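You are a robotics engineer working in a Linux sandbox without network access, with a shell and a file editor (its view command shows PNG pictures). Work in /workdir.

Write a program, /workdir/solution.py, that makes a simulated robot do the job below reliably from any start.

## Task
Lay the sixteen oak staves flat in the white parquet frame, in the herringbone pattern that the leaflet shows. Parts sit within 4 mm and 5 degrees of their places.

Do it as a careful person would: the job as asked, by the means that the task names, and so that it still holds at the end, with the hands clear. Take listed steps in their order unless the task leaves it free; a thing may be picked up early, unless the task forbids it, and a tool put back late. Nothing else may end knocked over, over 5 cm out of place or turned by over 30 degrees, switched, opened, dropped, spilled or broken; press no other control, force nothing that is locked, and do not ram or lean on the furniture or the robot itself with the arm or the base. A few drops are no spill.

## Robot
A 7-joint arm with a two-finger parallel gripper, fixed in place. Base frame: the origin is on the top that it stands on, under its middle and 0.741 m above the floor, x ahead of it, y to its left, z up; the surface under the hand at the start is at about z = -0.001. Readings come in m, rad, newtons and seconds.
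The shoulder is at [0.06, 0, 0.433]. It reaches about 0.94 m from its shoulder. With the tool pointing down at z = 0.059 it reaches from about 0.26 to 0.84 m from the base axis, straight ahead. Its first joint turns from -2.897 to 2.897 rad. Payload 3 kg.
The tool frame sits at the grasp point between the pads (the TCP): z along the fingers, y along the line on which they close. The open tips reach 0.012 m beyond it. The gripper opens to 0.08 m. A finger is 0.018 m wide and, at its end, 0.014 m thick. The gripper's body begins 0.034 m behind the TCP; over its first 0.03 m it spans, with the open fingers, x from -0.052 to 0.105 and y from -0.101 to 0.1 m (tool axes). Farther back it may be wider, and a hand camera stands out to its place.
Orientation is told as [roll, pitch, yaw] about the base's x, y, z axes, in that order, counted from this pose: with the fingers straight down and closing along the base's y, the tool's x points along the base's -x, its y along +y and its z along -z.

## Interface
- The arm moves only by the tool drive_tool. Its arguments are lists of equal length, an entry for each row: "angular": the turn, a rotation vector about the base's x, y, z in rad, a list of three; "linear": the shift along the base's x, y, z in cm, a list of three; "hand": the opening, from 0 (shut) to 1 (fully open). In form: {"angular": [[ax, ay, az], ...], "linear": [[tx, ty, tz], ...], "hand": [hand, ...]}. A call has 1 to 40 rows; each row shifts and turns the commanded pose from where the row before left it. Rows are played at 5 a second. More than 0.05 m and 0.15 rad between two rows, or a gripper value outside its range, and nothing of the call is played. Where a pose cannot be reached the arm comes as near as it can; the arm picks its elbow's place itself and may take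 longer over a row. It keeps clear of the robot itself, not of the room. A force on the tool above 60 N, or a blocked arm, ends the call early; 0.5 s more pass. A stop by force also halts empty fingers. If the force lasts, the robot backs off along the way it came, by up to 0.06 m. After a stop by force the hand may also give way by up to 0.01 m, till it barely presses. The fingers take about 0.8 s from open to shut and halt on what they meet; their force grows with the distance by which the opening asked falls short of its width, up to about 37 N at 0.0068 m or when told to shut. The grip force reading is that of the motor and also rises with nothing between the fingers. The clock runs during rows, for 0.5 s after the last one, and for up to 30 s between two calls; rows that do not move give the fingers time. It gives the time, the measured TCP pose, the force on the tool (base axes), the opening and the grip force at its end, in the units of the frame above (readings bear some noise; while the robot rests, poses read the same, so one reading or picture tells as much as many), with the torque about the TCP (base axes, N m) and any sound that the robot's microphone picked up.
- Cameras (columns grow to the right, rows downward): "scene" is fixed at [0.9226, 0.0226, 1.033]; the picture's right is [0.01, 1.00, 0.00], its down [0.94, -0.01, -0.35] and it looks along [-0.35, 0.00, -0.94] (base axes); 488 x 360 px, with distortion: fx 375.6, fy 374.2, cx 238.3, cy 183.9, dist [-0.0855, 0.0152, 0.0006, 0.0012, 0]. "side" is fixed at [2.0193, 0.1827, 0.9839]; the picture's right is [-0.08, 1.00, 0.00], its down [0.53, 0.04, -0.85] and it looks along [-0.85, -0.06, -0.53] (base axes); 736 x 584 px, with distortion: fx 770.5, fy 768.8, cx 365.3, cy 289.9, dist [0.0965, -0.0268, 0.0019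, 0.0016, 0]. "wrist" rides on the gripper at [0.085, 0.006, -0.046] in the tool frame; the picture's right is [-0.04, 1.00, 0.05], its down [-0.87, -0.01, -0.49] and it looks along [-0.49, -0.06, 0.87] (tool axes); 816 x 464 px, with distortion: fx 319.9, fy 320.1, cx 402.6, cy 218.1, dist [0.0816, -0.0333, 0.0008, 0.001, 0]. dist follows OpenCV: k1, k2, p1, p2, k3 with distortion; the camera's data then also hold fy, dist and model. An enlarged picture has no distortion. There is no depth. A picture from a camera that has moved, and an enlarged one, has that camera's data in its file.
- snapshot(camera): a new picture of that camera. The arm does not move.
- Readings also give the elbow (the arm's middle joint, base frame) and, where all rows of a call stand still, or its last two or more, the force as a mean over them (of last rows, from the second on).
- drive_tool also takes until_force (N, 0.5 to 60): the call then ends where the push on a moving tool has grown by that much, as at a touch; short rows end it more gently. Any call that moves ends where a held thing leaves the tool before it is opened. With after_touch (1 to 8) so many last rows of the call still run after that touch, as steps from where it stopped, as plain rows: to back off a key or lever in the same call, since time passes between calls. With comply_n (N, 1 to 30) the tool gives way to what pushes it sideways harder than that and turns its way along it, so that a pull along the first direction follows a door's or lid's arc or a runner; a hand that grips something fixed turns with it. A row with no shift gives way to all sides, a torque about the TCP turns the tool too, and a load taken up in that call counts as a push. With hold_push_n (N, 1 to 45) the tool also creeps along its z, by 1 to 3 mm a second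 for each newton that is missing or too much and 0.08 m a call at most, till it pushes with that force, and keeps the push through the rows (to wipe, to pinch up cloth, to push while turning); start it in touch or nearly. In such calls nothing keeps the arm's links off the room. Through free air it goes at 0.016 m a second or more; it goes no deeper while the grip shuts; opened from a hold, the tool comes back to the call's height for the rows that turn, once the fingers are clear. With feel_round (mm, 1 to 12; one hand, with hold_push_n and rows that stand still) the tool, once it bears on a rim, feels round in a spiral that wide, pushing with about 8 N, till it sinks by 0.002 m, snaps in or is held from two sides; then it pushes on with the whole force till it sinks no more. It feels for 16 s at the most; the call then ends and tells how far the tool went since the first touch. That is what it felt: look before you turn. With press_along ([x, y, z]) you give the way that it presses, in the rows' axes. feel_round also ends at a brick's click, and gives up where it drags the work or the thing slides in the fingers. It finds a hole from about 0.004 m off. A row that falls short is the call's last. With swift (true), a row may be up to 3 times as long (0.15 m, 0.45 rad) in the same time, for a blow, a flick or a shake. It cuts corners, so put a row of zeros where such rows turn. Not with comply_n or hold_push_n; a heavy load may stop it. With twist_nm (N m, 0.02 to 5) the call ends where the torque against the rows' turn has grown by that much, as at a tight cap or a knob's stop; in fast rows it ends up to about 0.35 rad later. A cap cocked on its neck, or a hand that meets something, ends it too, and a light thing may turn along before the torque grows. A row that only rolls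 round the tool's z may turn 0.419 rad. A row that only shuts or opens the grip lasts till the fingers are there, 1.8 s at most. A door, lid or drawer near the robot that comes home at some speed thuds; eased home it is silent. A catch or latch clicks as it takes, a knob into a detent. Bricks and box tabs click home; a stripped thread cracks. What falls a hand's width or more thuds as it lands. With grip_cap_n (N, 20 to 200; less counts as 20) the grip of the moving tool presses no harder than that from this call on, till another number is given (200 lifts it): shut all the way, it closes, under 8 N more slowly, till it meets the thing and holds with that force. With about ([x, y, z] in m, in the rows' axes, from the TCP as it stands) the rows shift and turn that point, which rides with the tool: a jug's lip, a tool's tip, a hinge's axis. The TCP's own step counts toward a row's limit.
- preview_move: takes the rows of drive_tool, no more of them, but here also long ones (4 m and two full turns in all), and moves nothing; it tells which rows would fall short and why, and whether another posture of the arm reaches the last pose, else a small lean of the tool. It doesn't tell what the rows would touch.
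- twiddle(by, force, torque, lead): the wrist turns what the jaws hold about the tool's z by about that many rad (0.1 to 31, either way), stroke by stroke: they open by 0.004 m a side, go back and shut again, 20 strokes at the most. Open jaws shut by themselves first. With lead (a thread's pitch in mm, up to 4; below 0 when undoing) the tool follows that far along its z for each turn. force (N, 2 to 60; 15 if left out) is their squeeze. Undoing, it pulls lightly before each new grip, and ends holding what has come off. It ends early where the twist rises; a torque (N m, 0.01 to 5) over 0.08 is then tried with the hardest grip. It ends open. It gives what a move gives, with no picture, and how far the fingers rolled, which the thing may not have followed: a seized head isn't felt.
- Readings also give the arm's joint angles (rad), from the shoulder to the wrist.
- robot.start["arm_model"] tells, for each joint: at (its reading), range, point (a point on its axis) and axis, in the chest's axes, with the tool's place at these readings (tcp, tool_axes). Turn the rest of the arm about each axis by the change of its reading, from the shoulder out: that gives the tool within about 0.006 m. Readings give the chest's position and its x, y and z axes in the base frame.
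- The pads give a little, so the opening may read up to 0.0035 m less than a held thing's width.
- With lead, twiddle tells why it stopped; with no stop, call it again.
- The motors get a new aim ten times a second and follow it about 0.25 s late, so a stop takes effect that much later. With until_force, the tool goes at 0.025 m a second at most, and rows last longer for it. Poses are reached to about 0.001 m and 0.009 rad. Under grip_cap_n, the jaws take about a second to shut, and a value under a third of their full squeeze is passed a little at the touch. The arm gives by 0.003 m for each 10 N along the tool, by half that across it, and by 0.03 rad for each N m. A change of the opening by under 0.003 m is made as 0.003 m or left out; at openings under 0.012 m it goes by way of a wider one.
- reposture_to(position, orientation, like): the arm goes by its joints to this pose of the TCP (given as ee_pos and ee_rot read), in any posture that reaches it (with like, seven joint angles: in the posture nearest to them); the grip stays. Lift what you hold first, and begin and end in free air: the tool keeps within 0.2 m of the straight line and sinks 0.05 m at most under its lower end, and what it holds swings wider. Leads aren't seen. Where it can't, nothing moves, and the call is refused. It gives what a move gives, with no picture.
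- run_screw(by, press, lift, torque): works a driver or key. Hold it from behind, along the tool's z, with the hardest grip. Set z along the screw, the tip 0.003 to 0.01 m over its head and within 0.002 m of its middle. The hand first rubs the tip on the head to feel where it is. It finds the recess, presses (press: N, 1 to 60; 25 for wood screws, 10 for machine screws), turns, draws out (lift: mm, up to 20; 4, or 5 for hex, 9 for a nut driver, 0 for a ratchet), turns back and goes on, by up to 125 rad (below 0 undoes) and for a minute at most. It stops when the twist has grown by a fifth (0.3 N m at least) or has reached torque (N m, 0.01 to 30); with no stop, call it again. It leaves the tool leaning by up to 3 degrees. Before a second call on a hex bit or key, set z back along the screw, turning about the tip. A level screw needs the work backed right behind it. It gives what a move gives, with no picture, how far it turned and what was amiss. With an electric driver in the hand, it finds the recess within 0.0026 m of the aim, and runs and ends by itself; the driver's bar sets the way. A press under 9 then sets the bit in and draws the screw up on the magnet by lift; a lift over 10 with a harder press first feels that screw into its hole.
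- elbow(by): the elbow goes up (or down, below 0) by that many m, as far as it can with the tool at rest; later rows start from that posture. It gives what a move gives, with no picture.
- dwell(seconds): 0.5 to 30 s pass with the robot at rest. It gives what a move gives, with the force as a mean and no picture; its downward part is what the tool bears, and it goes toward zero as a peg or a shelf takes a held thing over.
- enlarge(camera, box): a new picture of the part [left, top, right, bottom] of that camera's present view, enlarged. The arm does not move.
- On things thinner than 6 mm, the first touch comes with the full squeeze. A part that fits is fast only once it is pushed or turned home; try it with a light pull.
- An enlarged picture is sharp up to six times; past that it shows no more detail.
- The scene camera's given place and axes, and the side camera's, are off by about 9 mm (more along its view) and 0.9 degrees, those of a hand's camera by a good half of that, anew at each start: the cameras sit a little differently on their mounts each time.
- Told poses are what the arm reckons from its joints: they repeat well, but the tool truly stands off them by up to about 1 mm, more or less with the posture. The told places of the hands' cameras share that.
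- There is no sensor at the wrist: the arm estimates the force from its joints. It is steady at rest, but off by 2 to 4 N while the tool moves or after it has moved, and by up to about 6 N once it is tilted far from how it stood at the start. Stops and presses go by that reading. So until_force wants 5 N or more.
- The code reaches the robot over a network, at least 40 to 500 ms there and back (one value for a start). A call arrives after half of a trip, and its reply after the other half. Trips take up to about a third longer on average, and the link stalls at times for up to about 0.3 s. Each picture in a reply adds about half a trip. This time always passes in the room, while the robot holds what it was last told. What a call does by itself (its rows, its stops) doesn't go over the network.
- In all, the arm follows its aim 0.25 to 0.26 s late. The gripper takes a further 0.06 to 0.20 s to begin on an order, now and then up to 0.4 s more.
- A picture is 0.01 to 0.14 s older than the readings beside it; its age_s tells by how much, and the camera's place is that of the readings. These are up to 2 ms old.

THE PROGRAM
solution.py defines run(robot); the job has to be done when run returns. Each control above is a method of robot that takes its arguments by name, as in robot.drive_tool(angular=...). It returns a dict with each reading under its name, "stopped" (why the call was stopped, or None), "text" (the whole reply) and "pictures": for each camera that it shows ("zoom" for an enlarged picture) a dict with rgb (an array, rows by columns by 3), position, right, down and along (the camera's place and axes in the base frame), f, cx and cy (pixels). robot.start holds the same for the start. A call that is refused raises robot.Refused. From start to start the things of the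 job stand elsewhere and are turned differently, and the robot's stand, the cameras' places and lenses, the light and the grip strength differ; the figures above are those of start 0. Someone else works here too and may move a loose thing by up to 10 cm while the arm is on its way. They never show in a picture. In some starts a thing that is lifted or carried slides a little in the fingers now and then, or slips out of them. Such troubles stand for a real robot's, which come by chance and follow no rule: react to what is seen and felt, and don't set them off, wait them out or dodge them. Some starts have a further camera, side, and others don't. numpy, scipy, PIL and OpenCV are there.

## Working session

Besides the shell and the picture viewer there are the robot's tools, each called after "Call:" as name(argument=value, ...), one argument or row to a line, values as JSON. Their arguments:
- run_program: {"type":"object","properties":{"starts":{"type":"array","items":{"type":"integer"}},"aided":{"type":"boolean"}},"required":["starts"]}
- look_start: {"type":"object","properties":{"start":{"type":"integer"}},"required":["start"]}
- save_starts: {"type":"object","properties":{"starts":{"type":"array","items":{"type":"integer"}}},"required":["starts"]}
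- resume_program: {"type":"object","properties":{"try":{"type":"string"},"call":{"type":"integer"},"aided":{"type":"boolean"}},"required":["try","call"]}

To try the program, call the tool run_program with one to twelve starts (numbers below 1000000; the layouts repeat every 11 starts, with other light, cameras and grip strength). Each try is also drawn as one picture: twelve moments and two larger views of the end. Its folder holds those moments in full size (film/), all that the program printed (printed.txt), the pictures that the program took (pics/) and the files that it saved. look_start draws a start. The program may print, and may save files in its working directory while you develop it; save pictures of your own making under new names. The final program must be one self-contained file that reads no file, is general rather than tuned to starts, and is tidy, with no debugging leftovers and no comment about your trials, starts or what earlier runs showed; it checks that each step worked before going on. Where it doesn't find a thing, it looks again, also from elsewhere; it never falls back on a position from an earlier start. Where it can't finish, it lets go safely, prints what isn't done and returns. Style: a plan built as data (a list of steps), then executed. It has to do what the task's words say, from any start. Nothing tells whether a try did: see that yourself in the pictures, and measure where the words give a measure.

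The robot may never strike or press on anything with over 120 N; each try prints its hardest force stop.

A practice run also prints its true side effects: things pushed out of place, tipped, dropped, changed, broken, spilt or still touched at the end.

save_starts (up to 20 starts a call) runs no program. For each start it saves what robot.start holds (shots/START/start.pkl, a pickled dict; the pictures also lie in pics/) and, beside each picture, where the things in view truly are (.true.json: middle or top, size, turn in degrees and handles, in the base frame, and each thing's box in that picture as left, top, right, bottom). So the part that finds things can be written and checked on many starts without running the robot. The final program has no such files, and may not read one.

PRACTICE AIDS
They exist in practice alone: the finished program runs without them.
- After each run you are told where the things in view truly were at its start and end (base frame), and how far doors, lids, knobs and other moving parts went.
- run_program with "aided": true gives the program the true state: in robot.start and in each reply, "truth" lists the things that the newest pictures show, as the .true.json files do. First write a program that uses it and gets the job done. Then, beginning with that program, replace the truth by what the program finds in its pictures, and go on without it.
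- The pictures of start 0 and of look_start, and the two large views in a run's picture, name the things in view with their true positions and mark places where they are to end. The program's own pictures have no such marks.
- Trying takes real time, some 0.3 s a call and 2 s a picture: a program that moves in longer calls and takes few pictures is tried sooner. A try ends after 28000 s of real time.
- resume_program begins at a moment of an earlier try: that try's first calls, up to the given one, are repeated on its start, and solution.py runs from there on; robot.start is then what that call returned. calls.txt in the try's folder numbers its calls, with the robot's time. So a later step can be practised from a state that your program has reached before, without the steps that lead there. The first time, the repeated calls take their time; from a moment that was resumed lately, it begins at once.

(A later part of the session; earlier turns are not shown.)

```bash
cd /workdir && wc -l src/*.py && cat src/a_geometry.py src/b_vision.py
```

```text
   219 src/a_geometry.py
   286 src/b_vision.py
   123 src/c_leaflet.py
   220 src/d_staves.py
   285 src/e_arm.py
   332 src/f_bench.py
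   155 src/g_eyes.py
   498 src/h_job.py
  2118 total
"""Lays sixteen oak staves in the parquet frame, in the pattern that the leaflet shows.

The hand camera is calibrated on the frame, the pattern is read off the leaflet, and a list of
steps is built from it. Each stave is taken by the top of its sides, lowered a little off its
place, slid home, let go and checked.
"""
import collections
import contextlib
import functools
import itertools
from dataclasses import dataclass, field, replace

import cv2
import numpy as np
from scipy import ndimage
from scipy.optimize import least_squares
from scipy.spatial.transform import Rotation

# The kit's proportions in m; its scale is measured on the frame.
STAVES = 16
CELLS = 6
PITCH = 0.040
JOINT = 0.0005
THICK = 0.022
BEVEL = 0.0015
FRAME_OUTER = 0.277
FRAME_INNER = 0.241
FRAME_HIGH = 0.024
FRAME_FLOOR = 0.012

# The gripper.
FULL_GAP = 0.08
TIP = 0.012
FINGER_WIDE = 0.018
FINGER_THICK = 0.014

UP = np.array([0.0, 0.0, 1.0])
DOWNWARD = np.diag([-1.0, 1.0, -1.0])
SIGNS = np.array(list(itertools.product((-1.0, 1.0), repeat=3)))


class Setback(Exception):
    """A step did not work out; it may be tried again, after a new look at `point` if one is given."""

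    def __init__(self, reason, point=None):
        super().__init__(reason)
        self.point = point


# ---------------------------------------------------------------- geometry

def turn(vector):
    return cv2.Rodrigues(np.asarray(vector, float))[0]


def turn_z(angle):
    return turn([0.0, 0.0, angle])


def turn_between(start, end):
    return Rotation.from_matrix(end @ start.T).as_rotvec()


def tool_axes(yaw, lean=0.0, roll=0.0):
    """The tool pointing down; a positive lean swings the fingers away from the camera's side."""
    return turn_z(yaw) @ turn([0.0, -lean, 0.0]) @ turn([roll, 0.0, 0.0]) @ DOWNWARD


def heading(vector):
    return float(np.arctan2(vector[1], vector[0]))


def wrap(angle, period=2 * np.pi):
    return (angle + period / 2) % period - period / 2


def norm(vectors):
    return np.sqrt(np.sum(np.square(vectors), axis=-1))


def share(flags):
    return float(np.mean(flags)) if len(flags) else 0.0


def at_height(point, z):
    return np.array([point[0], point[1], z])


@functools.lru_cache(maxsize=None)
def cube_skin(*counts):
    grid = np.array(list(itertools.product(*(np.linspace(-1, 1, count) for count in counts))))
    return grid[abs(grid).max(axis=1) == 1]


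@dataclass(eq=False)
class Box:
    centre: np.ndarray
    axes: np.ndarray
    half: np.ndarray

    @staticmethod
    def between(low, high):
        low, high = np.array(low, float), np.array(high, float)
        return Box((low + high) / 2, np.eye(3), abs(high - low) / 2)

    @property
    def yaw(self):
        return heading(self.axes[:, 0])

    @property
    def top(self):
        return self.centre[2] + abs(self.axes[2]) @ self.half

    @property
    def bottom(self):
        return self.centre[2] - abs(self.axes[2]) @ self.half

    def local(self, points):
        return (points - self.centre) @ self.axes

    def world(self, points):
        return self.centre + np.asarray(points) @ self.axes.T

    def corners(self):
        return self.world(SIGNS * self.half)

    def grown(self, by):
        return replace(self, half=self.half + by)

    def nudged(self, change):
        """Shifted along its own axes and turned about them."""
        return replace(self, centre=self.world(change[:3]), axes=self.axes @ turn(change[3:6]))

    def carried(self, origin, axes):
        """Given in a moving frame, now in that frame's parent."""
        return replace(self, centre=origin + axes @ self.centre, axes=axes @ self.axes)

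    def relative(self, origin, axes):
        return replace(self, centre=(self.centre - origin) @ axes, axes=axes.T @ self.axes)

    def distance(self, points):
        beyond = abs(self.local(points)) - self.half
        return norm(np.maximum(beyond, 0)) + np.minimum(beyond.max(axis=-1), 0)

    def hides(self, eye, points):
        start = self.local(eye)
        step = self.local(points) - start
        step = np.where(abs(step) < 1e-9, 1e-9, step)
        first, second = (-self.half - start) / step, (self.half - start) / step
        enter = np.minimum(first, second).max(axis=-1)
        leave = np.maximum(first, second).min(axis=-1)
        return (enter < leave) & (enter < 1) & (leave > 0)

    def offset(self, other):
        """How far any corner is from the other box's, along one of the axes."""
        return abs(self.local(other.corners()) - SIGNS * self.half).max()

    def skin(self, spacing):
        """Points spread over the faces."""
        return self.world(cube_skin(*(int(2 * h / spacing) + 2 for h in self.half)) * self.half)


@dataclass(eq=False)
class Stave(Box):
    """Its x runs along its grain and its z points up."""
    cells: int = 1
    pale: bool = False

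    @property
    def kind(self):
        return stave_name(self.cells, self.pale)

    @property
    def on_edge(self):
        return self.half[1] < self.half[2]

    @property
    def tilt(self):
        return float(np.arccos(min(1.0, abs(self.axes[2, 2]))))


def stave_name(cells, pale):
    return f"{('square', 'short', 'long')[cells - 1]} {'pale' if pale else 'dark'} stave"


def stave_half(cells, scale):
    return np.array([cells * PITCH - JOINT, PITCH - JOINT, THICK]) * scale / 2


def frame_box(x, y, table, yaw, scale):
    """The frame; its x runs along the labelled side and its y away from the label."""
    half = np.array([FRAME_OUTER, FRAME_OUTER, FRAME_HIGH]) * scale / 2
    return Box(np.array([x, y, table + half[2]]), turn_z(yaw), half)


def scale_of(frame):
    return 2 * frame.half[0] / FRAME_OUTER


def frame_parts(frame):
    """The floor and the four rims."""
    outer, high = frame.half[0], frame.half[2]
    inner = FRAME_INNER * scale_of(frame) / 2
    parts = [Box.between([-outer, -outer, -high], [outer, outer, FRAME_FLOOR * scale_of(frame) - high])]
    rim = Box.between([inner, -outer, -high], [outer, outer, high])
    parts += [rim.carried(np.zeros(3), turn_z(k * np.pi / 2)) for k in range(4)]
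    return [part.carried(frame.centre, frame.axes) for part in parts]


def finger_boxes(gap):
    """Both fingertips, then both shanks, in the tool frame."""
    inner, wide = gap / 2, FINGER_WIDE / 2
    tips = [Box.between([-wide, side * inner, -0.006], [wide, side * (inner + FINGER_THICK), TIP])
            for side in (-1, 1)]
    shanks = [Box.between([-0.0105, side * (inner + 0.008), -0.036], [0.0105, side * (inner + 0.026), -0.006])
              for side in (-1, 1)]
    return tips + shanks


# ---------------------------------------------------------------- pictures

COLOUR_MIX = np.array([[0.33, 0.34, 0.33], [1.5, -1.5, 0.0], [0.5, 0.5, -1.0]], np.float32)
CLEAR_EDGE = 0.025


class View:
    """A picture with its camera; `hand` is the tool's place, axes and opening for a hand camera."""

    def __init__(self, picture, hand=None, mount=None):
        self.rgb = np.asarray(picture["rgb"], np.float32)
        self.size = np.array(self.rgb.shape[1::-1])
        self.focal = np.array([picture["f"], picture.get("fy", picture["f"])])
        self.middle = np.array([picture["cx"], picture["cy"]])
        self.dist = np.asarray(picture.get("dist", np.zeros(5)), float)
        told = np.column_stack([picture["right"], picture["down"], picture["along"]])
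        self.told = np.asarray(picture["position"], float), Rotation.from_matrix(told).as_matrix()
        self.hand = hand
        radius = np.linspace(0, 2.2, 221)
        bent = radius * (1 + self.dist[0] * radius ** 2 + self.dist[1] * radius ** 4 + self.dist[4] * radius ** 6)
        self.widest = radius[np.argmax(np.append(np.diff(bent) < 0.002, True))]
        self.tensors = {}
        self.remount(mount)

    def remount(self, mount):
        """Corrects the told camera pose by a shift and a turn in the camera's axes."""
        margin = 0.012 if mount is None else 0.002
        mount = np.zeros(6) if mount is None else mount
        self.eye = self.told[0] + self.told[1] @ mount[:3]
        self.axes = self.told[1] @ turn(mount[3:])
        self.fingers = []
        if self.hand:
            self.fingers = [box.grown(margin).carried(*self.hand[:2]) for box in finger_boxes(self.hand[2])]

    def project(self, points):
        """Pixels of the points, and whether each lies in the picture."""
        seen = (points - self.eye) @ self.axes
        depth = np.maximum(seen[..., 2], 1e-3)
        x, y = seen[..., 0] / depth, seen[..., 1] / depth
        square = x * x + y * y
        ahead = (seen[..., 2] > 0.01) & (square < self.widest ** 2)
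        square = np.minimum(square, self.widest ** 2)
        k1, k2, p1, p2, k3 = self.dist
        gain = 1 + square * (k1 + square * (k2 + square * k3))
        pixels = np.stack([x * gain + 2 * p1 * x * y + p2 * (square + 2 * x * x),
                           y * gain + p1 * (square + 2 * y * y) + 2 * p2 * x * y], axis=-1)
        pixels = pixels * self.focal + self.middle
        return pixels, ahead & (pixels > 2).all(axis=-1) & (pixels < self.size - 3).all(axis=-1)

    def shows(self, points, covers=()):
        shown = self.project(points)[1]
        for box in (*self.fingers, *covers):
            shown[shown] = ~box.hides(self.eye, points[shown])
        return shown

    def steepness(self, points):
        return (self.eye - points)[..., 2] / norm(self.eye - points)

    def colours(self, points):
        return sample(self.rgb, self.project(points)[0])

    def edge_merit(self, pieces, blur):
        """From 0 to 1: how clearly the colour changes across each piece of line."""
        if blur not in self.tensors:
            mixed = cv2.GaussianBlur(self.rgb @ COLOUR_MIX.T, (0, 0), blur)
            gy, gx = (g * blur / (mixed[..., :1] + 15) for g in np.gradient(mixed, axis=(0, 1)))
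            self.tensors[blur] = np.dstack([(gx * gx).sum(2), (gx * gy).sum(2), (gy * gy).sum(2)])
        ends, shown = self.project(pieces)
        xx, xy, yy = np.moveaxis(sample(self.tensors[blur], ends.mean(axis=-2)), -1, 0)
        nx, ny = np.moveaxis(normals_of(ends[..., 0, :], ends[..., 1, :]), -1, 0)
        across = xx * nx * nx + 2 * xy * nx * ny + yy * ny * ny
        strength = np.sqrt(np.maximum(across - 4 * (xx + yy - across), 0))
        return np.tanh(strength / (2 * CLEAR_EDGE)) * shown.all(axis=-1)


def sample(image, pixels):
    flat = np.asarray(pixels, np.float32).reshape(-1, 2)
    padded = np.zeros((len(flat) // 1024 + 1, 1024, 2), np.float32)
    padded.reshape(-1, 2)[:len(flat)] = np.clip(flat, -1e4, 1e4)
    values = cv2.remap(image, padded, None, cv2.INTER_LINEAR, borderMode=cv2.BORDER_REPLICATE)
    return values.reshape(-1, *image.shape[2:])[:len(flat)].reshape(*pixels.shape[:-1], *image.shape[2:])


def plane_grid(centre, axes, half, step):
    """Points on a plane; columns run along its x and rows along its y."""
    xs, ys = (np.arange(-int(h / step), int(h / step) + 1) * step for h in half[:2])
    return centre + xs[None, :, None] * axes[:, 0] + ys[:, None, None] * axes[:, 1]


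def warmth(rgb):
    return np.log((rgb[..., 0] + 6) / (rgb[..., 2] + 6))


def normals_of(first, second):
    along = second - first
    along = along / np.maximum(norm(along), 1e-9)[..., None]
    return np.stack([along[..., 1], -along[..., 0]], axis=-1)


def trace_edges(view, pieces, reach, bright_side=None):
    """Finds the edge near each piece of line (n x 2 x 3): its pixel, its normal and its strength."""
    ends = view.project(pieces)[0]
    middles = view.project(pieces.mean(axis=1))[0]
    normals = normals_of(ends[:, 0], ends[:, 1])
    shares = np.linspace(0, 1, 9)[None, :, None]
    line = view.project(pieces[:, :1] * (1 - shares) + pieces[:, 1:] * shares)[0]
    limits = np.maximum(reach * view.focal[0] / ((pieces.mean(axis=1) - view.eye) @ view.axes[:, 2]), 1.6)
    offsets = np.arange(-2 * np.ceil(limits.max()) - 5, 2 * np.ceil(limits.max()) + 6) / 2
    profiles = sample(view.rgb, line[:, None] + offsets[None, :, None, None] * normals[:, None, None]).mean(axis=2)
    slopes = 2 * ndimage.gaussian_filter1d(profiles, 1.5, axis=1, order=1)
    slopes /= profiles.mean(axis=(1, 2), keepdims=True) + 15
    if bright_side is None:
        strength = norm(slopes @ COLOUR_MIX.T)
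    else:
        inward = view.project(pieces.mean(axis=1) * 0.98 + bright_side * 0.02)[0] - middles
        strength = slopes[..., 1:].mean(axis=2) * np.sign((inward * normals).sum(axis=1))[:, None]
    peaks = np.zeros(strength.shape, bool)
    peaks[:, 1:-1] = (strength[:, 1:-1] >= strength[:, :-2]) & (strength[:, 1:-1] > strength[:, 2:])
    away = abs(offsets)[None] / limits[:, None]
    merit = np.where(peaks & (away <= 1), strength * (1 - 0.5 * away ** 2), 0)
    rows, best = np.arange(len(pieces)), merit.argmax(axis=1).clip(1, len(offsets) - 2)
    before, peak, after = (strength[rows, best + k] for k in (-1, 0, 1))
    shift = offsets[best] + 0.25 * np.clip((before - after) / np.minimum(before - 2 * peak + after, -1e-9), -1, 1)
    return middles + shift[:, None] * normals, normals, np.where(merit.max(axis=1) > 0, peak, 0)


def box_outline(half, length, margin):
    """A box's edges cut into pieces, in units of its half sizes, with the two faces at each piece."""
    pieces, faces = [], []
    for axis, first, second in itertools.product(range(3), (-1, 1), (-1, 1)):
        sides = np.eye(3)[[(axis + 1) % 3, (axis + 2) % 3]] * [[first], [second]]
        ticks = np.linspace(-1, 1, max(1, round(2 * half[axis] / length)) + 1) * (1 - margin / half[axis])
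        for ends in zip(ticks, ticks[1:]):
            pieces.append(sides.sum(axis=0) + np.outer(ends, np.eye(3)[axis]))
            faces.append(sides)
    return np.array(pieces), np.array(faces)


def fit_edges(values, spread, pieces_of, reaches, bright_side=None):
    """Adjusts values till modelled edges lie on seen ones.

    pieces_of(values, reach) gives a function from values to (view, pieces) pairs. Returns the
    values and, for each piece, whether a clear edge lies on it.
    """
    prior, spread = np.array(values, float), np.asarray(spread, float)
    values, agree = prior, np.zeros(0, bool)
    for reach in reaches:
        model = pieces_of(values, reach)
        traced = [trace_edges(view, pieces, reach, bright_side) for view, pieces in model(values)]
        if not traced:
            break
        pixels, normals, strength = (np.concatenate(part) for part in zip(*traced))
        weights = np.clip(strength / (2 * CLEAR_EDGE), 0, 1)
        slack = np.concatenate([0.5 + 0.0002 * view.focal[0] / norm(pieces[:, 0] - view.eye)
                                for view, pieces in model(values)])

        def misses(trial):
            modelled = np.concatenate([view.project(pieces.mean(axis=1))[0] for view, pieces in model(trial)])
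            return ((modelled - pixels) * normals).sum(axis=1) / slack

        miss = misses(values)
        slopes = np.column_stack([(misses(values + 1e-5 * unit) - miss) / 1e-5 for unit in np.eye(len(values))])
        change = np.zeros(len(values))
        for tolerance in (8, 4, 2, 1, 1, 0.7, 0.7):
            trust = 4 * weights / (1 + ((miss + slopes @ change) / tolerance) ** 2)
            change = -np.linalg.solve(slopes.T @ (trust[:, None] * slopes) + np.diag(spread ** -2.0),
                                      slopes.T @ (trust * miss) + (values - prior) / spread ** 2)
        values = values + change
        agree = (abs(misses(values)) < 1.8) & (strength > CLEAR_EDGE)
    return values, agree


def turned_image(image, angle):
    """The image turned about its middle on a canvas that holds it, and the map back to its pixels."""
    high, wide = image.shape[:2]
    side = int(np.hypot(high, wide)) + 1
    forward = cv2.getRotationMatrix2D(((wide - 1) / 2, (high - 1) / 2), np.degrees(angle), 1)
    forward[:, 2] += [(side - wide) / 2, (side - high) / 2]
    return cv2.warpAffine(image, forward, (side, side)), cv2.invertAffineTransform(forward)


def window_mean(image, size, offset=(0, 0)):
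    """For each pixel the mean over a window of that size (x, y), that far from it."""
    kernels = []
    for length, shift in zip(size, offset):
        span = int(np.ceil(length / 2 + abs(shift)))
        weights = np.clip(length / 2 + 0.5 - abs(np.arange(-span, span + 1) - shift), 0, 1)
        kernels.append(weights / weights.sum())
    return cv2.sepFilter2D(image, -1, *kernels, borderType=cv2.BORDER_CONSTANT)


# ---------------------------------------------------------------- the frame

def spot_frame(view, table=0.0):
    """Looks for a white square ring round wood: gives its merit and the frame, labelled side unknown."""
    step = 0.004
    grid = plane_grid(np.array([0.35, 0.0, table + FRAME_HIGH]), np.eye(3), (0.6, 0.85), step)
    rgb = view.colours(grid)
    shown = view.project(grid)[1]
    if not shown.any():
        return 0.0, None
    warm = np.clip((warmth(rgb) - np.median(warmth(rgb)[shown])) / 0.3, 0, 1)
    layers = np.dstack([np.log(rgb.min(axis=2) + 10), warm * shown]).astype(np.float32)
    best = 0.0, None
    for yaw in np.radians(np.arange(0, 90, 3)):
        image, back = turned_image(layers, yaw)
        white, wood = image[..., 0], window_mean(image[..., 1], (0.19 / step,) * 2)
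        bars = [window_mean(white, size) for size in ((2, 0.2 / step), (0.2 / step, 2))]
        ridges = [np.clip(bar - np.maximum(np.roll(bar, 4, axis), np.roll(bar, -4, axis)), 0, 0.6)
                  for bar, axis in zip(bars, (1, 0))]
        for radius in range(28, 37):
            ring = sum(np.sqrt(np.roll(ridge, side * radius, axis))
                       for ridge, axis in zip(ridges, (1, 0)) for side in (-1, 1))
            _, merit, _, pixel = cv2.minMaxLoc(ring * wood / 4)
            if merit > best[0]:
                x, y = grid[0, 0, :2] + step * (back @ [*pixel, 1])
                best = merit, frame_box(x, y, table, yaw, 4 * radius * step / (FRAME_OUTER + FRAME_INNER))
    return best


def face_label(frame, views):
    """Turns the frame's axes so that the green label lies on its -y side."""
    strip = np.array([[x, -0.945, 1] for x in np.linspace(-0.35, 0.35, 25)]) * frame.half
    options = [frame.nudged([0, 0, 0, 0, 0, k * np.pi / 2]) for k in range(4)]

    def greenness(option):
        points = option.world(strip)
        rgb = np.concatenate([view.colours(points)[view.shows(points)] for view in views])
        return np.log((rgb[:, 1] + 6) / (rgb[:, 0] + 6)).mean() if len(rgb) else -1.0

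    return max(options, key=greenness)


def rim_pieces(frame, view, covers=()):
    """The pieces of the rim's outer top edge that the view shows against what lies behind it."""
    pieces, faces = box_outline(frame.half, 0.012, 0.003)
    middles = pieces.mean(axis=1)
    on_label = (middles[:, 1] < -0.99) & (abs(middles[:, 0]) < 0.52)
    outward = faces.sum(axis=1) * [1, 1, 0]
    from_within = outward @ (frame.local(view.eye) / frame.half) < 1
    keep = (middles[:, 2] > 0.99) & ~on_label & from_within
    return pieces[keep & view.shows(frame.world(middles * frame.half), covers)]


def fit_frame(frame, views, spread, reaches, covers=()):
    """Refines x, y, z, yaw and scale of the frame; gives it and how many rim pieces agree, of how many."""
    def moved(values):
        return replace(frame.nudged([*values[:3], 0, 0, values[3]]), half=frame.half * (1 + values[4]))

    def pieces_of(values, _):
        chosen = [(view, rim_pieces(moved(values), view, covers)) for view in views]
        return lambda trial: [(view, moved(trial).world(pieces * moved(trial).half))
                              for view, pieces in chosen if len(pieces)]

    values, agree = fit_edges(np.zeros(5), spread, pieces_of, reaches, frame.world([0, 0, frame.half[2]]))
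    return moved(values), int(agree.sum()), len(agree)


def calibrate_mount(frame, views, mount, floor=None):
    """Finds the hand camera's true seat together with the frame; `floor` is its floor's height by touch."""
    def frame_of(values):
        x, y, level, yaw, scale = values[6:]
        return frame_box(x, y, level - FRAME_FLOOR * scale, yaw, scale)

    def pieces_of(values, _):
        chosen = []
        for view in views:
            view.remount(values[:6])
            chosen.append((view, rim_pieces(frame_of(values), view, [box.grown(0.004) for box in view.fingers])))

        def model(trial):
            box = frame_of(trial)
            for view in views:
                view.remount(trial[:6])
            return [(view, box.world(pieces * box.half)) for view, pieces in chosen if len(pieces)]

        return model

    scale = scale_of(frame)
    level = frame.bottom + FRAME_FLOOR * scale if floor is None else floor
    spread = [0.005] * 3 + [0.01] * 3 + [0.05, 0.05, 0.01 if floor is None else 0.00002, 0.2, 0.1]
    values, agree = fit_edges([*mount, *frame.centre[:2], level, frame.yaw, scale], spread, pieces_of,
                              (0.016, 0.012, 0.006, 0.003, 0.002, 0.002), frame.world([0, 0, frame.half[2]]))
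    return values[:6], frame_of(values), share(agree)
```

```bash
cd /workdir && cat src/e_arm.py src/g_eyes.py
```

```text
# ---------------------------------------------------------------- the arm

SHOULDER = np.array([0.06, 0.0, 0.433])
STAND = [Box.between([-0.2, -0.132, 0.058], [0.15, 0.22, 0.102]),
         Box.between([-0.19, 0.13, 0.1], [-0.11, 0.21, 1.2])]
FOOT_RADIUS = 0.128
COLUMN_RADIUS = 0.1
HAND_BODY = np.vstack([Box.between(low, high).skin(0.014) for low, high in (
    ([-0.02, -0.101, -0.07], [0.02, 0.101, -0.034]),
    ([-0.031, -0.101, -0.108], [0.031, 0.101, -0.07]),
    ([-0.052, -0.017, -0.076], [-0.028, 0.017, -0.04]),
    ([0.03, -0.008, -0.095], [0.08, 0.008, -0.07]),
    ([0.072, -0.018, -0.085], [0.112, 0.018, -0.043]))])
TWIST = np.array([0, 0, 1, 0, 0.15, 0, 0])
LEAST_ELBOW_BEND = 0.82
MOST_FOREARM_TWIST = 1.8
TOUCH_FORCE = 6


@dataclass(eq=False)
class Pose:
    position: np.ndarray
    axes: np.ndarray

    def __iter__(self):
        return iter((self.position, self.axes))

    @property
    def azimuth(self):
        return heading(self.position - 0.2 * self.axes[:, 2] - SHOULDER)

    @property
    def angles(self):
        """Yaw, as the wrist can hold it at this place, lean and roll."""
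        roll, pitch, yaw = Rotation.from_matrix(self.axes @ DOWNWARD).as_euler("xyz")
        middle = self.azimuth + np.pi / 4
        return np.array([middle + wrap(yaw - middle), -pitch, roll])

    def shifted(self, by):
        return Pose(self.position + by, self.axes)


def pose_for(held, target):
    """The tool's pose that brings a box, given in the tool frame, to the target."""
    axes = target.axes @ held.axes.T
    return Pose(target.centre - axes @ held.centre, axes)


def straight(start, end, step=0.03, swing=0.12):
    """Evenly spaced poses after the start, up to the end."""
    first, last = start.angles, end.angles
    rows = int(max(norm(end.position - start.position) / step, norm(last - first) / swing)) + 1
    return [Pose(start.position + part * (end.position - start.position), tool_axes(*(first + part * (last - first))))
            for part in np.arange(1, rows + 1) / rows]


@functools.lru_cache(maxsize=None)
def finger_skin(gap_mm):
    return np.vstack([box.skin(spacing)
                      for box, spacing in zip(finger_boxes(gap_mm / 1000), (0.005, 0.005, 0.011, 0.011))])


def room_round(points, obstacles):
    middle = points.mean(axis=0)
    span = norm(points - middle).max() + 0.03
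    near = [box for box in obstacles if (abs(box.local(middle)) - box.half).max() < span]
    return min([0.03, *(box.distance(points).min() for box in near)])


def finger_room(pose, gap, obstacles):
    return room_round(pose.position + finger_skin(round(gap * 1000)) @ pose.axes.T, obstacles)


def hand_room(pose, gap, obstacles, held=None):
    """The least distance of the hand, and of what it holds, from the obstacles."""
    body = pose.position + HAND_BODY @ pose.axes.T
    column = np.where(body[:, 2] > 0.1, norm((body - SHOULDER)[:, :2]) - COLUMN_RADIUS, norm(body[:, :2]) - FOOT_RADIUS)
    room = min(finger_room(pose, gap, obstacles), room_round(body, obstacles) - 0.003, column.min())
    return room if held is None else min(room, room_round(held.carried(*pose).skin(0.025), obstacles))


class Chain:
    """The arm's joints, from the model that the robot tells."""

    def __init__(self, start):
        model, chest = start["arm_model"], np.array(start["chest position"])
        self.home = np.array(model["at"])
        self.points = np.array(model["point"]) + chest
        self.directions = np.array(model["axis"]) / norm(np.array(model["axis"]))[:, None]
        self.tool = Pose(np.array(model["tcp"]) + chest, np.array(model["tool_axes"]).T)
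        self.low, self.high = (np.array(model["range"]) + [0.04, -0.04]).T
        self.low[3] = LEAST_ELBOW_BEND

    def bend(self, joints):
        """The tool's pose, and the joints' places and directions."""
        origin, axes, points, directions = np.zeros(3), np.eye(3), [], []
        for point, direction, angle in zip(self.points, self.directions, joints - self.home):
            points.append(origin + axes @ point)
            directions.append(axes @ direction)
            axes = axes @ turn(direction * angle)
            origin = points[-1] - axes @ point
        return Pose(origin + axes @ self.tool.position, axes @ self.tool.axes), np.array(points), np.array(directions)

    def follow(self, joints, pose, straightening=0):
        """The joints after the least motion to the pose, or None where it is out of reach.

        For the first rounds of `straightening`, the spare freedom untwists upper arm and forearm.
        """
        for round_ in range(16 + straightening):
            tool, points, directions = self.bend(joints)
            miss = np.append(pose.position - tool.position, turn_between(tool.axes, pose.axes))
            if norm(miss) < 0.0008 and round_ >= straightening:
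                return joints if (joints > self.low).all() and (joints < self.high).all() else None
            slopes = np.hstack([np.cross(directions, tool.position - points), directions]).T
            step = slopes.T @ np.linalg.solve(slopes @ slopes.T + 1e-5 * np.eye(6), miss)
            if round_ < straightening:
                spare = np.linalg.svd(slopes)[2][-1]
                step -= spare * np.clip((TWIST * spare) @ (joints + step) / ((TWIST * spare) @ spare), -0.3, 0.3)
            joints = joints + step / max(1, abs(step).max() / 0.5)
        return None

    def posture(self, pose):
        """The joints for the pose with the elbow up, or None where it is out of reach."""
        if norm(pose.position - 0.21 * pose.axes[:, 2] - SHOULDER) > 0.795:
            return None
        out = np.clip((norm((pose.position - SHOULDER)[:2]) - 0.25) / 0.5, 0, 1)
        seed = [pose.azimuth, 0.3 + 0.7 * out, 0, 2.7 - 1.3 * out, 0, 0.5, pose.azimuth - pose.angles[0]]
        joints = self.follow(np.array(seed), pose, straightening=5)
        return joints if joints is not None and abs(joints[4]) < MOST_FOREARM_TWIST else None

    def link_room(self, joints, obstacles):
        """The least distance of forearm and wrist from the obstacles."""
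        tool, points, directions = self.bend(joints)
        balls = [(points[3] + part * (points[5] - points[3]), 0.075) for part in np.linspace(0, 1, 8)]
        balls += [(points[5] + side * 0.075 * directions[5] - back * directions[4], 0.055)
                  for side in (-1, 1) for back in (0, 0.08)]
        balls += [(tool.position - back * tool.axes[:, 2], 0.05) for back in (0.13, 0.17, 0.21, 0.25)]
        balls += [(tool.position + tool.axes @ [-0.048, side * 0.048, -0.132], 0.026) for side in (-1, 1)]
        centres, radii = (np.array(part) for part in zip(*balls))
        return min([(box.distance(centres) - radii).min() for box in obstacles if box.top > 0.11], default=1.0)


class Arm:
    """Moves the tool and keeps the latest readings."""

    def __init__(self, robot):
        self.robot = robot
        self.chain = Chain(robot.start)
        self.reading = robot.start
        self.opening = min(self.gap, FULL_GAP)

    @property
    def pose(self):
        axes = Rotation.from_euler("xyz", self.reading["ee_rot"]).as_matrix() @ DOWNWARD
        return Pose(np.array(self.reading["ee_pos"]), axes)

    @property
    def gap(self):
        return self.reading["finger_gap"]

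    @property
    def joints(self):
        return np.array(self.reading["joint angles"])

    def drive(self, poses, **options):
        """Goes through the poses, a row each; tells why it was stopped, if it was."""
        for first in range(0, len(poses), 40):
            way = [self.pose, *poses[first:first + 40]]
            try:
                self.reading = self.robot.drive_tool(
                    angular=[turn_between(a.axes, b.axes).tolist() for a, b in zip(way, way[1:])],
                    linear=[(100 * (b.position - a.position)).tolist() for a, b in zip(way, way[1:])],
                    hand=[float(self.opening / FULL_GAP)] * (len(way) - 1), **options)
            except self.robot.Refused as refusal:
                raise Setback(f"a move was refused ({refusal})") from refusal
            if self.reading["stopped"] and 'as much as was asked' not in self.reading["stopped"]: log('STOP', self.reading["stopped"], self.pose.position, self.joints, self.reading['ft_force']) #D
            if not self.reading["stopped"] and not self.is_at(way[-1]): log('FELL', way[-1].position, self.pose.position, self.joints, self.reading['text'].split('elbow:')[-1].replace('\n', ' ')[25:]) #D
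            if 'sound' in self.reading["text"] or 'thud' in self.reading['text']: log('SOUND', self.reading['text'][-150:].replace('\n', ' ')) #D
            if self.reading["stopped"]:
                break
        return self.reading["stopped"]

    def move(self, pose, step=0.02, **options):
        return self.drive(straight(self.pose, pose, step), **options)

    def is_at(self, pose):
        return norm(self.pose.position - pose.position) < 0.004 and norm(turn_between(self.pose.axes, pose.axes)) < 0.05

    def touch(self, pose, force=TOUCH_FORCE):
        """Goes gently towards the pose; tells whether it met something."""
        stopped = self.move(pose, 0.003, until_force=force)
        if not stopped and not self.is_at(pose):
            stopped = self.move(pose, 0.008, until_force=force)
        return bool(stopped)

    def edge_to(self, pose):
        """Goes gently to the pose; tells whether it got there."""
        return any(not self.touch(pose, force) and self.is_at(pose) for force in (TOUCH_FORCE, TOUCH_FORCE + 2))

    def rise(self, by):
        return self.move(self.pose.shifted(by * UP), 0.012)

    def open_to(self, opening):
        opening = float(np.clip(opening, 0, FULL_GAP))
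        if abs(opening - self.opening) > 0.0005:
            self.opening = opening
            self.drive([self.pose] * 3)

    def fits(self, pose, gap, obstacles, margin=0.001):
        """Whether the arm can hold the pose clear of the obstacles."""
        if hand_room(pose, gap, obstacles) < margin:
            return False
        joints = self.chain.posture(pose)
        return joints is not None and self.chain.link_room(joints, obstacles) > 0

    def route(self, goal, obstacles, held):
        """A free way to the goal: straight if that will do, else by ever wider detours."""
        start, chance = self.pose, np.random.default_rng(0)
        ends = [(end.position, hand_room(end, self.gap, obstacles, held)) for end in (start, goal)]
        link_margin = min(0, self.chain.link_room(self.joints, obstacles)) - 0.008
        most_twist = max(MOST_FOREARM_TWIST, abs(self.joints[4]) + 0.4)

        def joints_after(joints, poses):
            for pose in poses:
                margin = min(0.012, *(room + 0.15 * norm(pose.position - end) for end, room in ends)) - 0.003
                if hand_room(pose, self.gap, obstacles, held) < margin:
                    return None
                joints = self.chain.follow(joints, pose)
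                if joints is None or abs(joints[4]) > most_twist or self.chain.link_room(joints, obstacles) < link_margin:
                    return None
            return joints

        reached = [([start], self.joints)]
        for attempt in range(1200):
            way, joints = reached[int(len(reached) * chance.random() ** 0.5) if attempt % 3 else 0]
            if attempt:
                last, spread = way[-1], min(0.01 + 0.001 * attempt, 0.2) * chance.uniform(0.3, 1)
                parts = np.clip(chance.uniform(-0.2, 1.2, 4), 0, 1)
                position = last.position + parts[[0, 0, 1]] * (goal.position - last.position)
                position += spread * np.append(chance.normal(size=2), chance.uniform(-0.2, 1 if held is None else 0.4))
                angles = last.angles + parts[[2, 3, 3]] * (goal.angles - last.angles)
                angles += spread * chance.normal(size=3) * ([4, 2, 1] if held is None else [4, 0, 0])
                leg = straight(last, Pose(position, tool_axes(*angles)))
                way, joints = [*way, *leg, leg[-1]], joints_after(joints, leg)
            if joints is not None:
                if joints_after(joints, straight(way[-1], goal)) is not None:
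                    if attempt > 100: log('  route', attempt, len(way)) #D
                    return way[1:] + straight(way[-1], goal)
                reached.append((way, joints))
        return None

    def travel(self, goal, obstacles, held=None):
        """Goes to the goal through free air; where it finds no way, it rises, untwists and tries again."""
        for attempt in range(3):
            if attempt == 2 and hand_room(self.pose.shifted(0.05 * UP), self.gap, obstacles, held) > 0.012:
                self.rise(0.05)
            if attempt or abs(self.joints[4]) > 1.2 or (held is None and norm(goal.position - self.pose.position) > 0.05):
                self.untwist(obstacles, held)
            poses = self.route(goal, obstacles, held)
            if not poses: log('noway', self.pose.position, self.pose.angles, self.joints, goal.position, goal.angles, self.gap, [hand_room(e, self.gap, obstacles, held) for e in (self.pose, goal)]) #D
            if poses and self.drive(poses):
                raise Setback("the arm was stopped on its way")
            if self.is_at(goal):
                return
        raise Setback("there is no free way for the arm")

    def at_ease(self, pose):
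        """Whether the arm holds the pose without being folded up or twisted."""
        joints = self.chain.posture(pose)
        return joints is not None and (abs(joints[2:5]) < [0.5, 2.93, 1.1]).all()

    def untwist(self, obstacles, held=None):
        """Undoes the sideways drift of the elbow, where there is room for the tool to sway."""
        upright = self.chain.posture(self.pose)
        if upright is None or abs(upright - self.joints).max() < 0.2:
            return
        for joints in np.linspace(self.joints, upright, 7):
            if min(hand_room(self.chain.bend(joints)[0], self.gap, obstacles, held),
                   self.chain.link_room(joints, obstacles)) < 0.012:
                return
        with contextlib.suppress(self.robot.Refused):
            self.reading = self.robot.reposture_to(
                position=self.reading["ee_pos"], orientation=self.reading["ee_rot"], like=upright.tolist())


# ---------------------------------------------------------------- looking

FRAME_MERIT = 0.33
STAVE_MERIT = 0.62
STRAY_MERIT = 0.7
# Views in the frame's axes: the point looked at (x, y, height), the tool's yaw and lean, the distance.
LEAFLET_VIEW = (0.0, 0.22, 0.1, np.pi / 2, 0.35, 0.33)
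SURVEY_VIEWS = [(-0.28, 0.03, 0.0, -np.pi / 2, -0.55, 0.42), (0.0, 0.0, 0.0, -np.pi / 2, -0.3, 0.28),
                (0.26, 0.05, 0.0, -np.pi / 2, -0.3, 0.42), (0.28, 0.03, 0.0, 0.0, -0.1, 0.42),
                (0.0, 0.0, 0.0, 0.0, -0.1, 0.28), (-0.24, 0.06, 0.0, 2.3, -0.1, 0.42),
                (0.0, 0.0, 0.0, np.pi / 2, 0.0, 0.28)]
# Where to look for missing staves: beside the frame, then in it.
SEARCH_SPOTS = [(-0.25, -0.08), (0.25, -0.08), (-0.25, 0.1), (0.25, 0.1), (-0.42, 0.0), (0.42, 0.0), (0.0, -0.22),
                (0.07, -0.07), (-0.07, -0.07), (0.07, 0.07), (-0.07, 0.07), (-0.25, 0.26), (0.3, 0.26)]


class Eyes:
    """Brings the hand camera to where it is needed and keeps the bench up to date."""

    def __init__(self, robot, arm, bench):
        self.robot, self.arm, self.bench = robot, arm, bench
        camera = View(robot.start["pictures"]["wrist"])
        self.camera = Box(camera.eye, camera.axes, np.zeros(3)).relative(*arm.pose)
        self.mount = None
        self.survey = []

    def view_of(self, picture):
        dump(self, picture) #D
        return View(picture, (*self.arm.pose, self.arm.gap), self.mount)

    def snap(self):
        return self.view_of(self.robot.snapshot(camera="wrist")["pictures"]["wrist"])

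    def zoom(self, view, box):
        """An enlarged picture of the box, from where the view was just taken."""
        pixels = view.project(box.corners())[0]
        low = np.clip(pixels.min(axis=0) - 8, 0, view.size - 40)
        high = np.clip(pixels.max(axis=0) + 8, low + 38, view.size - 1)
        reply = self.robot.enlarge(camera="wrist", box=[int(value) for value in (*low, *high)])
        return self.view_of(reply["pictures"]["zoom"])

    def look(self, point, yaw, lean, distance):
        """A picture of the point from that side, or None where the arm cannot take one."""
        axes, bench = tool_axes(yaw, lean), self.bench
        eye = point - distance * axes @ self.camera.axes[:, 2]
        pose = Pose(eye - axes @ self.camera.centre, axes)
        if not (self.arm.at_ease(pose) and self.arm.fits(pose, self.arm.gap, bench.obstacles(), margin=0.01)):
            return None
        try:
            self.arm.travel(pose, bench.obstacles())
        except Setback as setback:
            log('look failed', point, yaw, setback) #D
            return None
        return self.snap()

    def look_from(self, x, y, height, yaw, lean, distance):
        return self.look(self.bench.spot(x, y, height), self.bench.frame.yaw + yaw, lean, distance)

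    def look_round(self, point, distance=0.3, count=2):
        """Pictures of the point from different sides."""
        views, yaws, ahead = [], [], heading(point - SHOULDER)
        for more, lean, yaw in itertools.product((0, 0.1, 0.2), (-0.25, 0, -0.5, -0.8), (0, 1.6, -1.4, 2.8)):
            eye = point - (distance + more) * tool_axes(ahead + yaw, lean) @ self.camera.axes[:, 2]
            hidden = any(box.grown(0.015).hides(eye, point) for box in (*STAND, self.bench.sheet))
            if len(views) < count and yaw not in yaws and not hidden:
                view = self.look(point, ahead + yaw, lean, distance + more)
                if view:
                    views.append(view)
                    yaws.append(yaw)
        if not views:
            raise Setback("the hand camera cannot be brought to look there")
        return views

    def find_frame(self, hints, table=0.0):
        """Looks at the hinted points, then all round, till the frame is seen; gives it and the view."""
        sweep = [at_height(SHOULDER + 0.45 * turn_z(angle)[:, 0], table) for angle in (0, 0.6, -0.6, 1.2, -1.2)]
        for point in (*hints, *sweep):
            view = self.look(point, heading(point - SHOULDER), -0.35, 0.5)
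            merit, frame = spot_frame(view, table) if view else (0, None)
            if merit > FRAME_MERIT:
                frame, agreeing, seen = fit_frame(frame, [view], [0.01, 0.01, 1e-6, 0.05, 0.03], (0.008, 0.004, 0.003))
                if agreeing > 0.5 * seen:
                    return face_label(frame, [view]), view
        raise Setback("the frame is not to be seen")

    def calibrate(self, floor=None):
        mount = np.zeros(6) if self.mount is None else self.mount
        mount, frame, agreement = calibrate_mount(self.bench.frame, self.survey, mount, floor)
        log('calibrate', len(self.survey), mount * 1000, frame.centre, frame.yaw, scale_of(frame), agreement) #D
        if agreement < 0.7:
            raise Setback("the views of the frame do not agree")
        self.mount, self.bench.frame = mount, frame
        for view in self.survey:
            view.remount(mount)

    def track_frame(self, views, covers=()):
        """Follows small shifts of the frame; tells whether it still lies where it was."""
        covers = [box.grown(0.002) for box in (*self.bench.staves(), self.bench.sheet, *STAND, *covers)]
        frame, agreeing, seen = fit_frame(self.bench.frame, views, [0.001, 0.001, 0.0001, 0.005, 1e-6],
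                                          (0.005, 0.002, 0.001), covers)
        log(' frame', self.bench.frame.local(frame.centre) * 1000, np.degrees(frame.yaw - self.bench.frame.yaw), agreeing, seen) #D
        if agreeing >= max(4, 0.4 * seen):
            self.bench.frame = replace(frame, centre=at_height(frame.centre, self.bench.frame.centre[2]))
        return seen < 8 or agreeing >= 0.4 * seen

    def refind_frame(self):
        old = self.bench.frame
        frame, view = self.find_frame([old.centre], old.bottom)
        self.bench.frame = replace(old, centre=at_height(frame.centre, old.centre[2]), axes=frame.axes)
        self.track_frame([view, *self.look_round(frame.centre)])

    def recognise(self, stave, views, spreads, covers):
        """The stave as the views show it near its expected pose, or None; a wider search has to do clearly better."""
        best, to_beat = None, 0.6
        for spread in spreads:
            if to_beat < 1:
                found = search_pose(stave, views, spread, covers)
                found, agreement = fit_stave(found, views, spread, (0.0015, 0.001), covers)
                log(' see', stave.kind, found.relative(stave.centre, stave.axes).centre * 1000, np.degrees(turn_between(np.eye(3), stave.axes.T @ found.axes)), agreement, share(woodiness(face_colours(found, views, covers), self.bench.tint))) #D
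                if agreement > to_beat and share(woodiness(face_colours(found, views, covers), self.bench.tint)) > 0.3:
                    best, to_beat = found, agreement + 0.12
        return best

    def stock(self, middle, half, views):
        """Finds anew the staves that lie flat on the table round a point; what else is found at first is clutter."""
        bench = self.bench
        area = Box(at_height(middle, bench.frame.bottom), bench.frame.axes, np.append(half, 0))
        covers = [bench.sheet, *STAND, *filter(bench.astray, bench.loose)]
        inside = [stave for stave in bench.loose
                  if stave not in covers and area.grown([-0.05, -0.05, 0.1]).distance(stave.centre) < 0
                  and any(view.shows(stave.skin(0.01), covers).all() for view in views)]
        bench.loose = [stave for stave in bench.loose if stave not in inside]
        for merit, stave in find_staves(area, bench.scale, views, bench.tint, [bench.frame, *covers],
                                        [*bench.loose, *bench.clutter]):
            if merit < 0.8: log('  stock', stave.kind, stave.centre, merit) #D
            if merit > STAVE_MERIT and stave.kind in bench.missing():
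                bench.loose.append(stave)
            elif merit > 0.4 and bench.outline is None:
                bench.clutter.append(Box(stave.centre, stave.axes, stave.half + [0.012, 0.004, 0.008]))

    def find_stray(self, point, views):
        """Looks near the point for a missing stave that does not lie flat on the table."""
        bench, found = self.bench, []
        covers = [box.grown(-0.002) for box in bench.covers() if box is not bench.sheet] + [bench.sheet]
        for kind in bench.missing():
            model = bench.ideal(next(place for place in bench.places if place.kind == kind))
            found.append(find_fallen(model, point, views, bench.tint, bench.supports(), covers))
        merit, stave = max(found, key=lambda item: item[0], default=(0, None))
        if stave: log(' stray', stave.kind, stave.centre, stave.yaw, stave.tilt, stave.on_edge, merit) #D
        if merit > STRAY_MERIT:
            if not bench.astray(stave):
                stave.centre[2], stave.axes = bench.frame.bottom + stave.half[2], turn_z(stave.yaw)
            bench.loose.append(stave)
```

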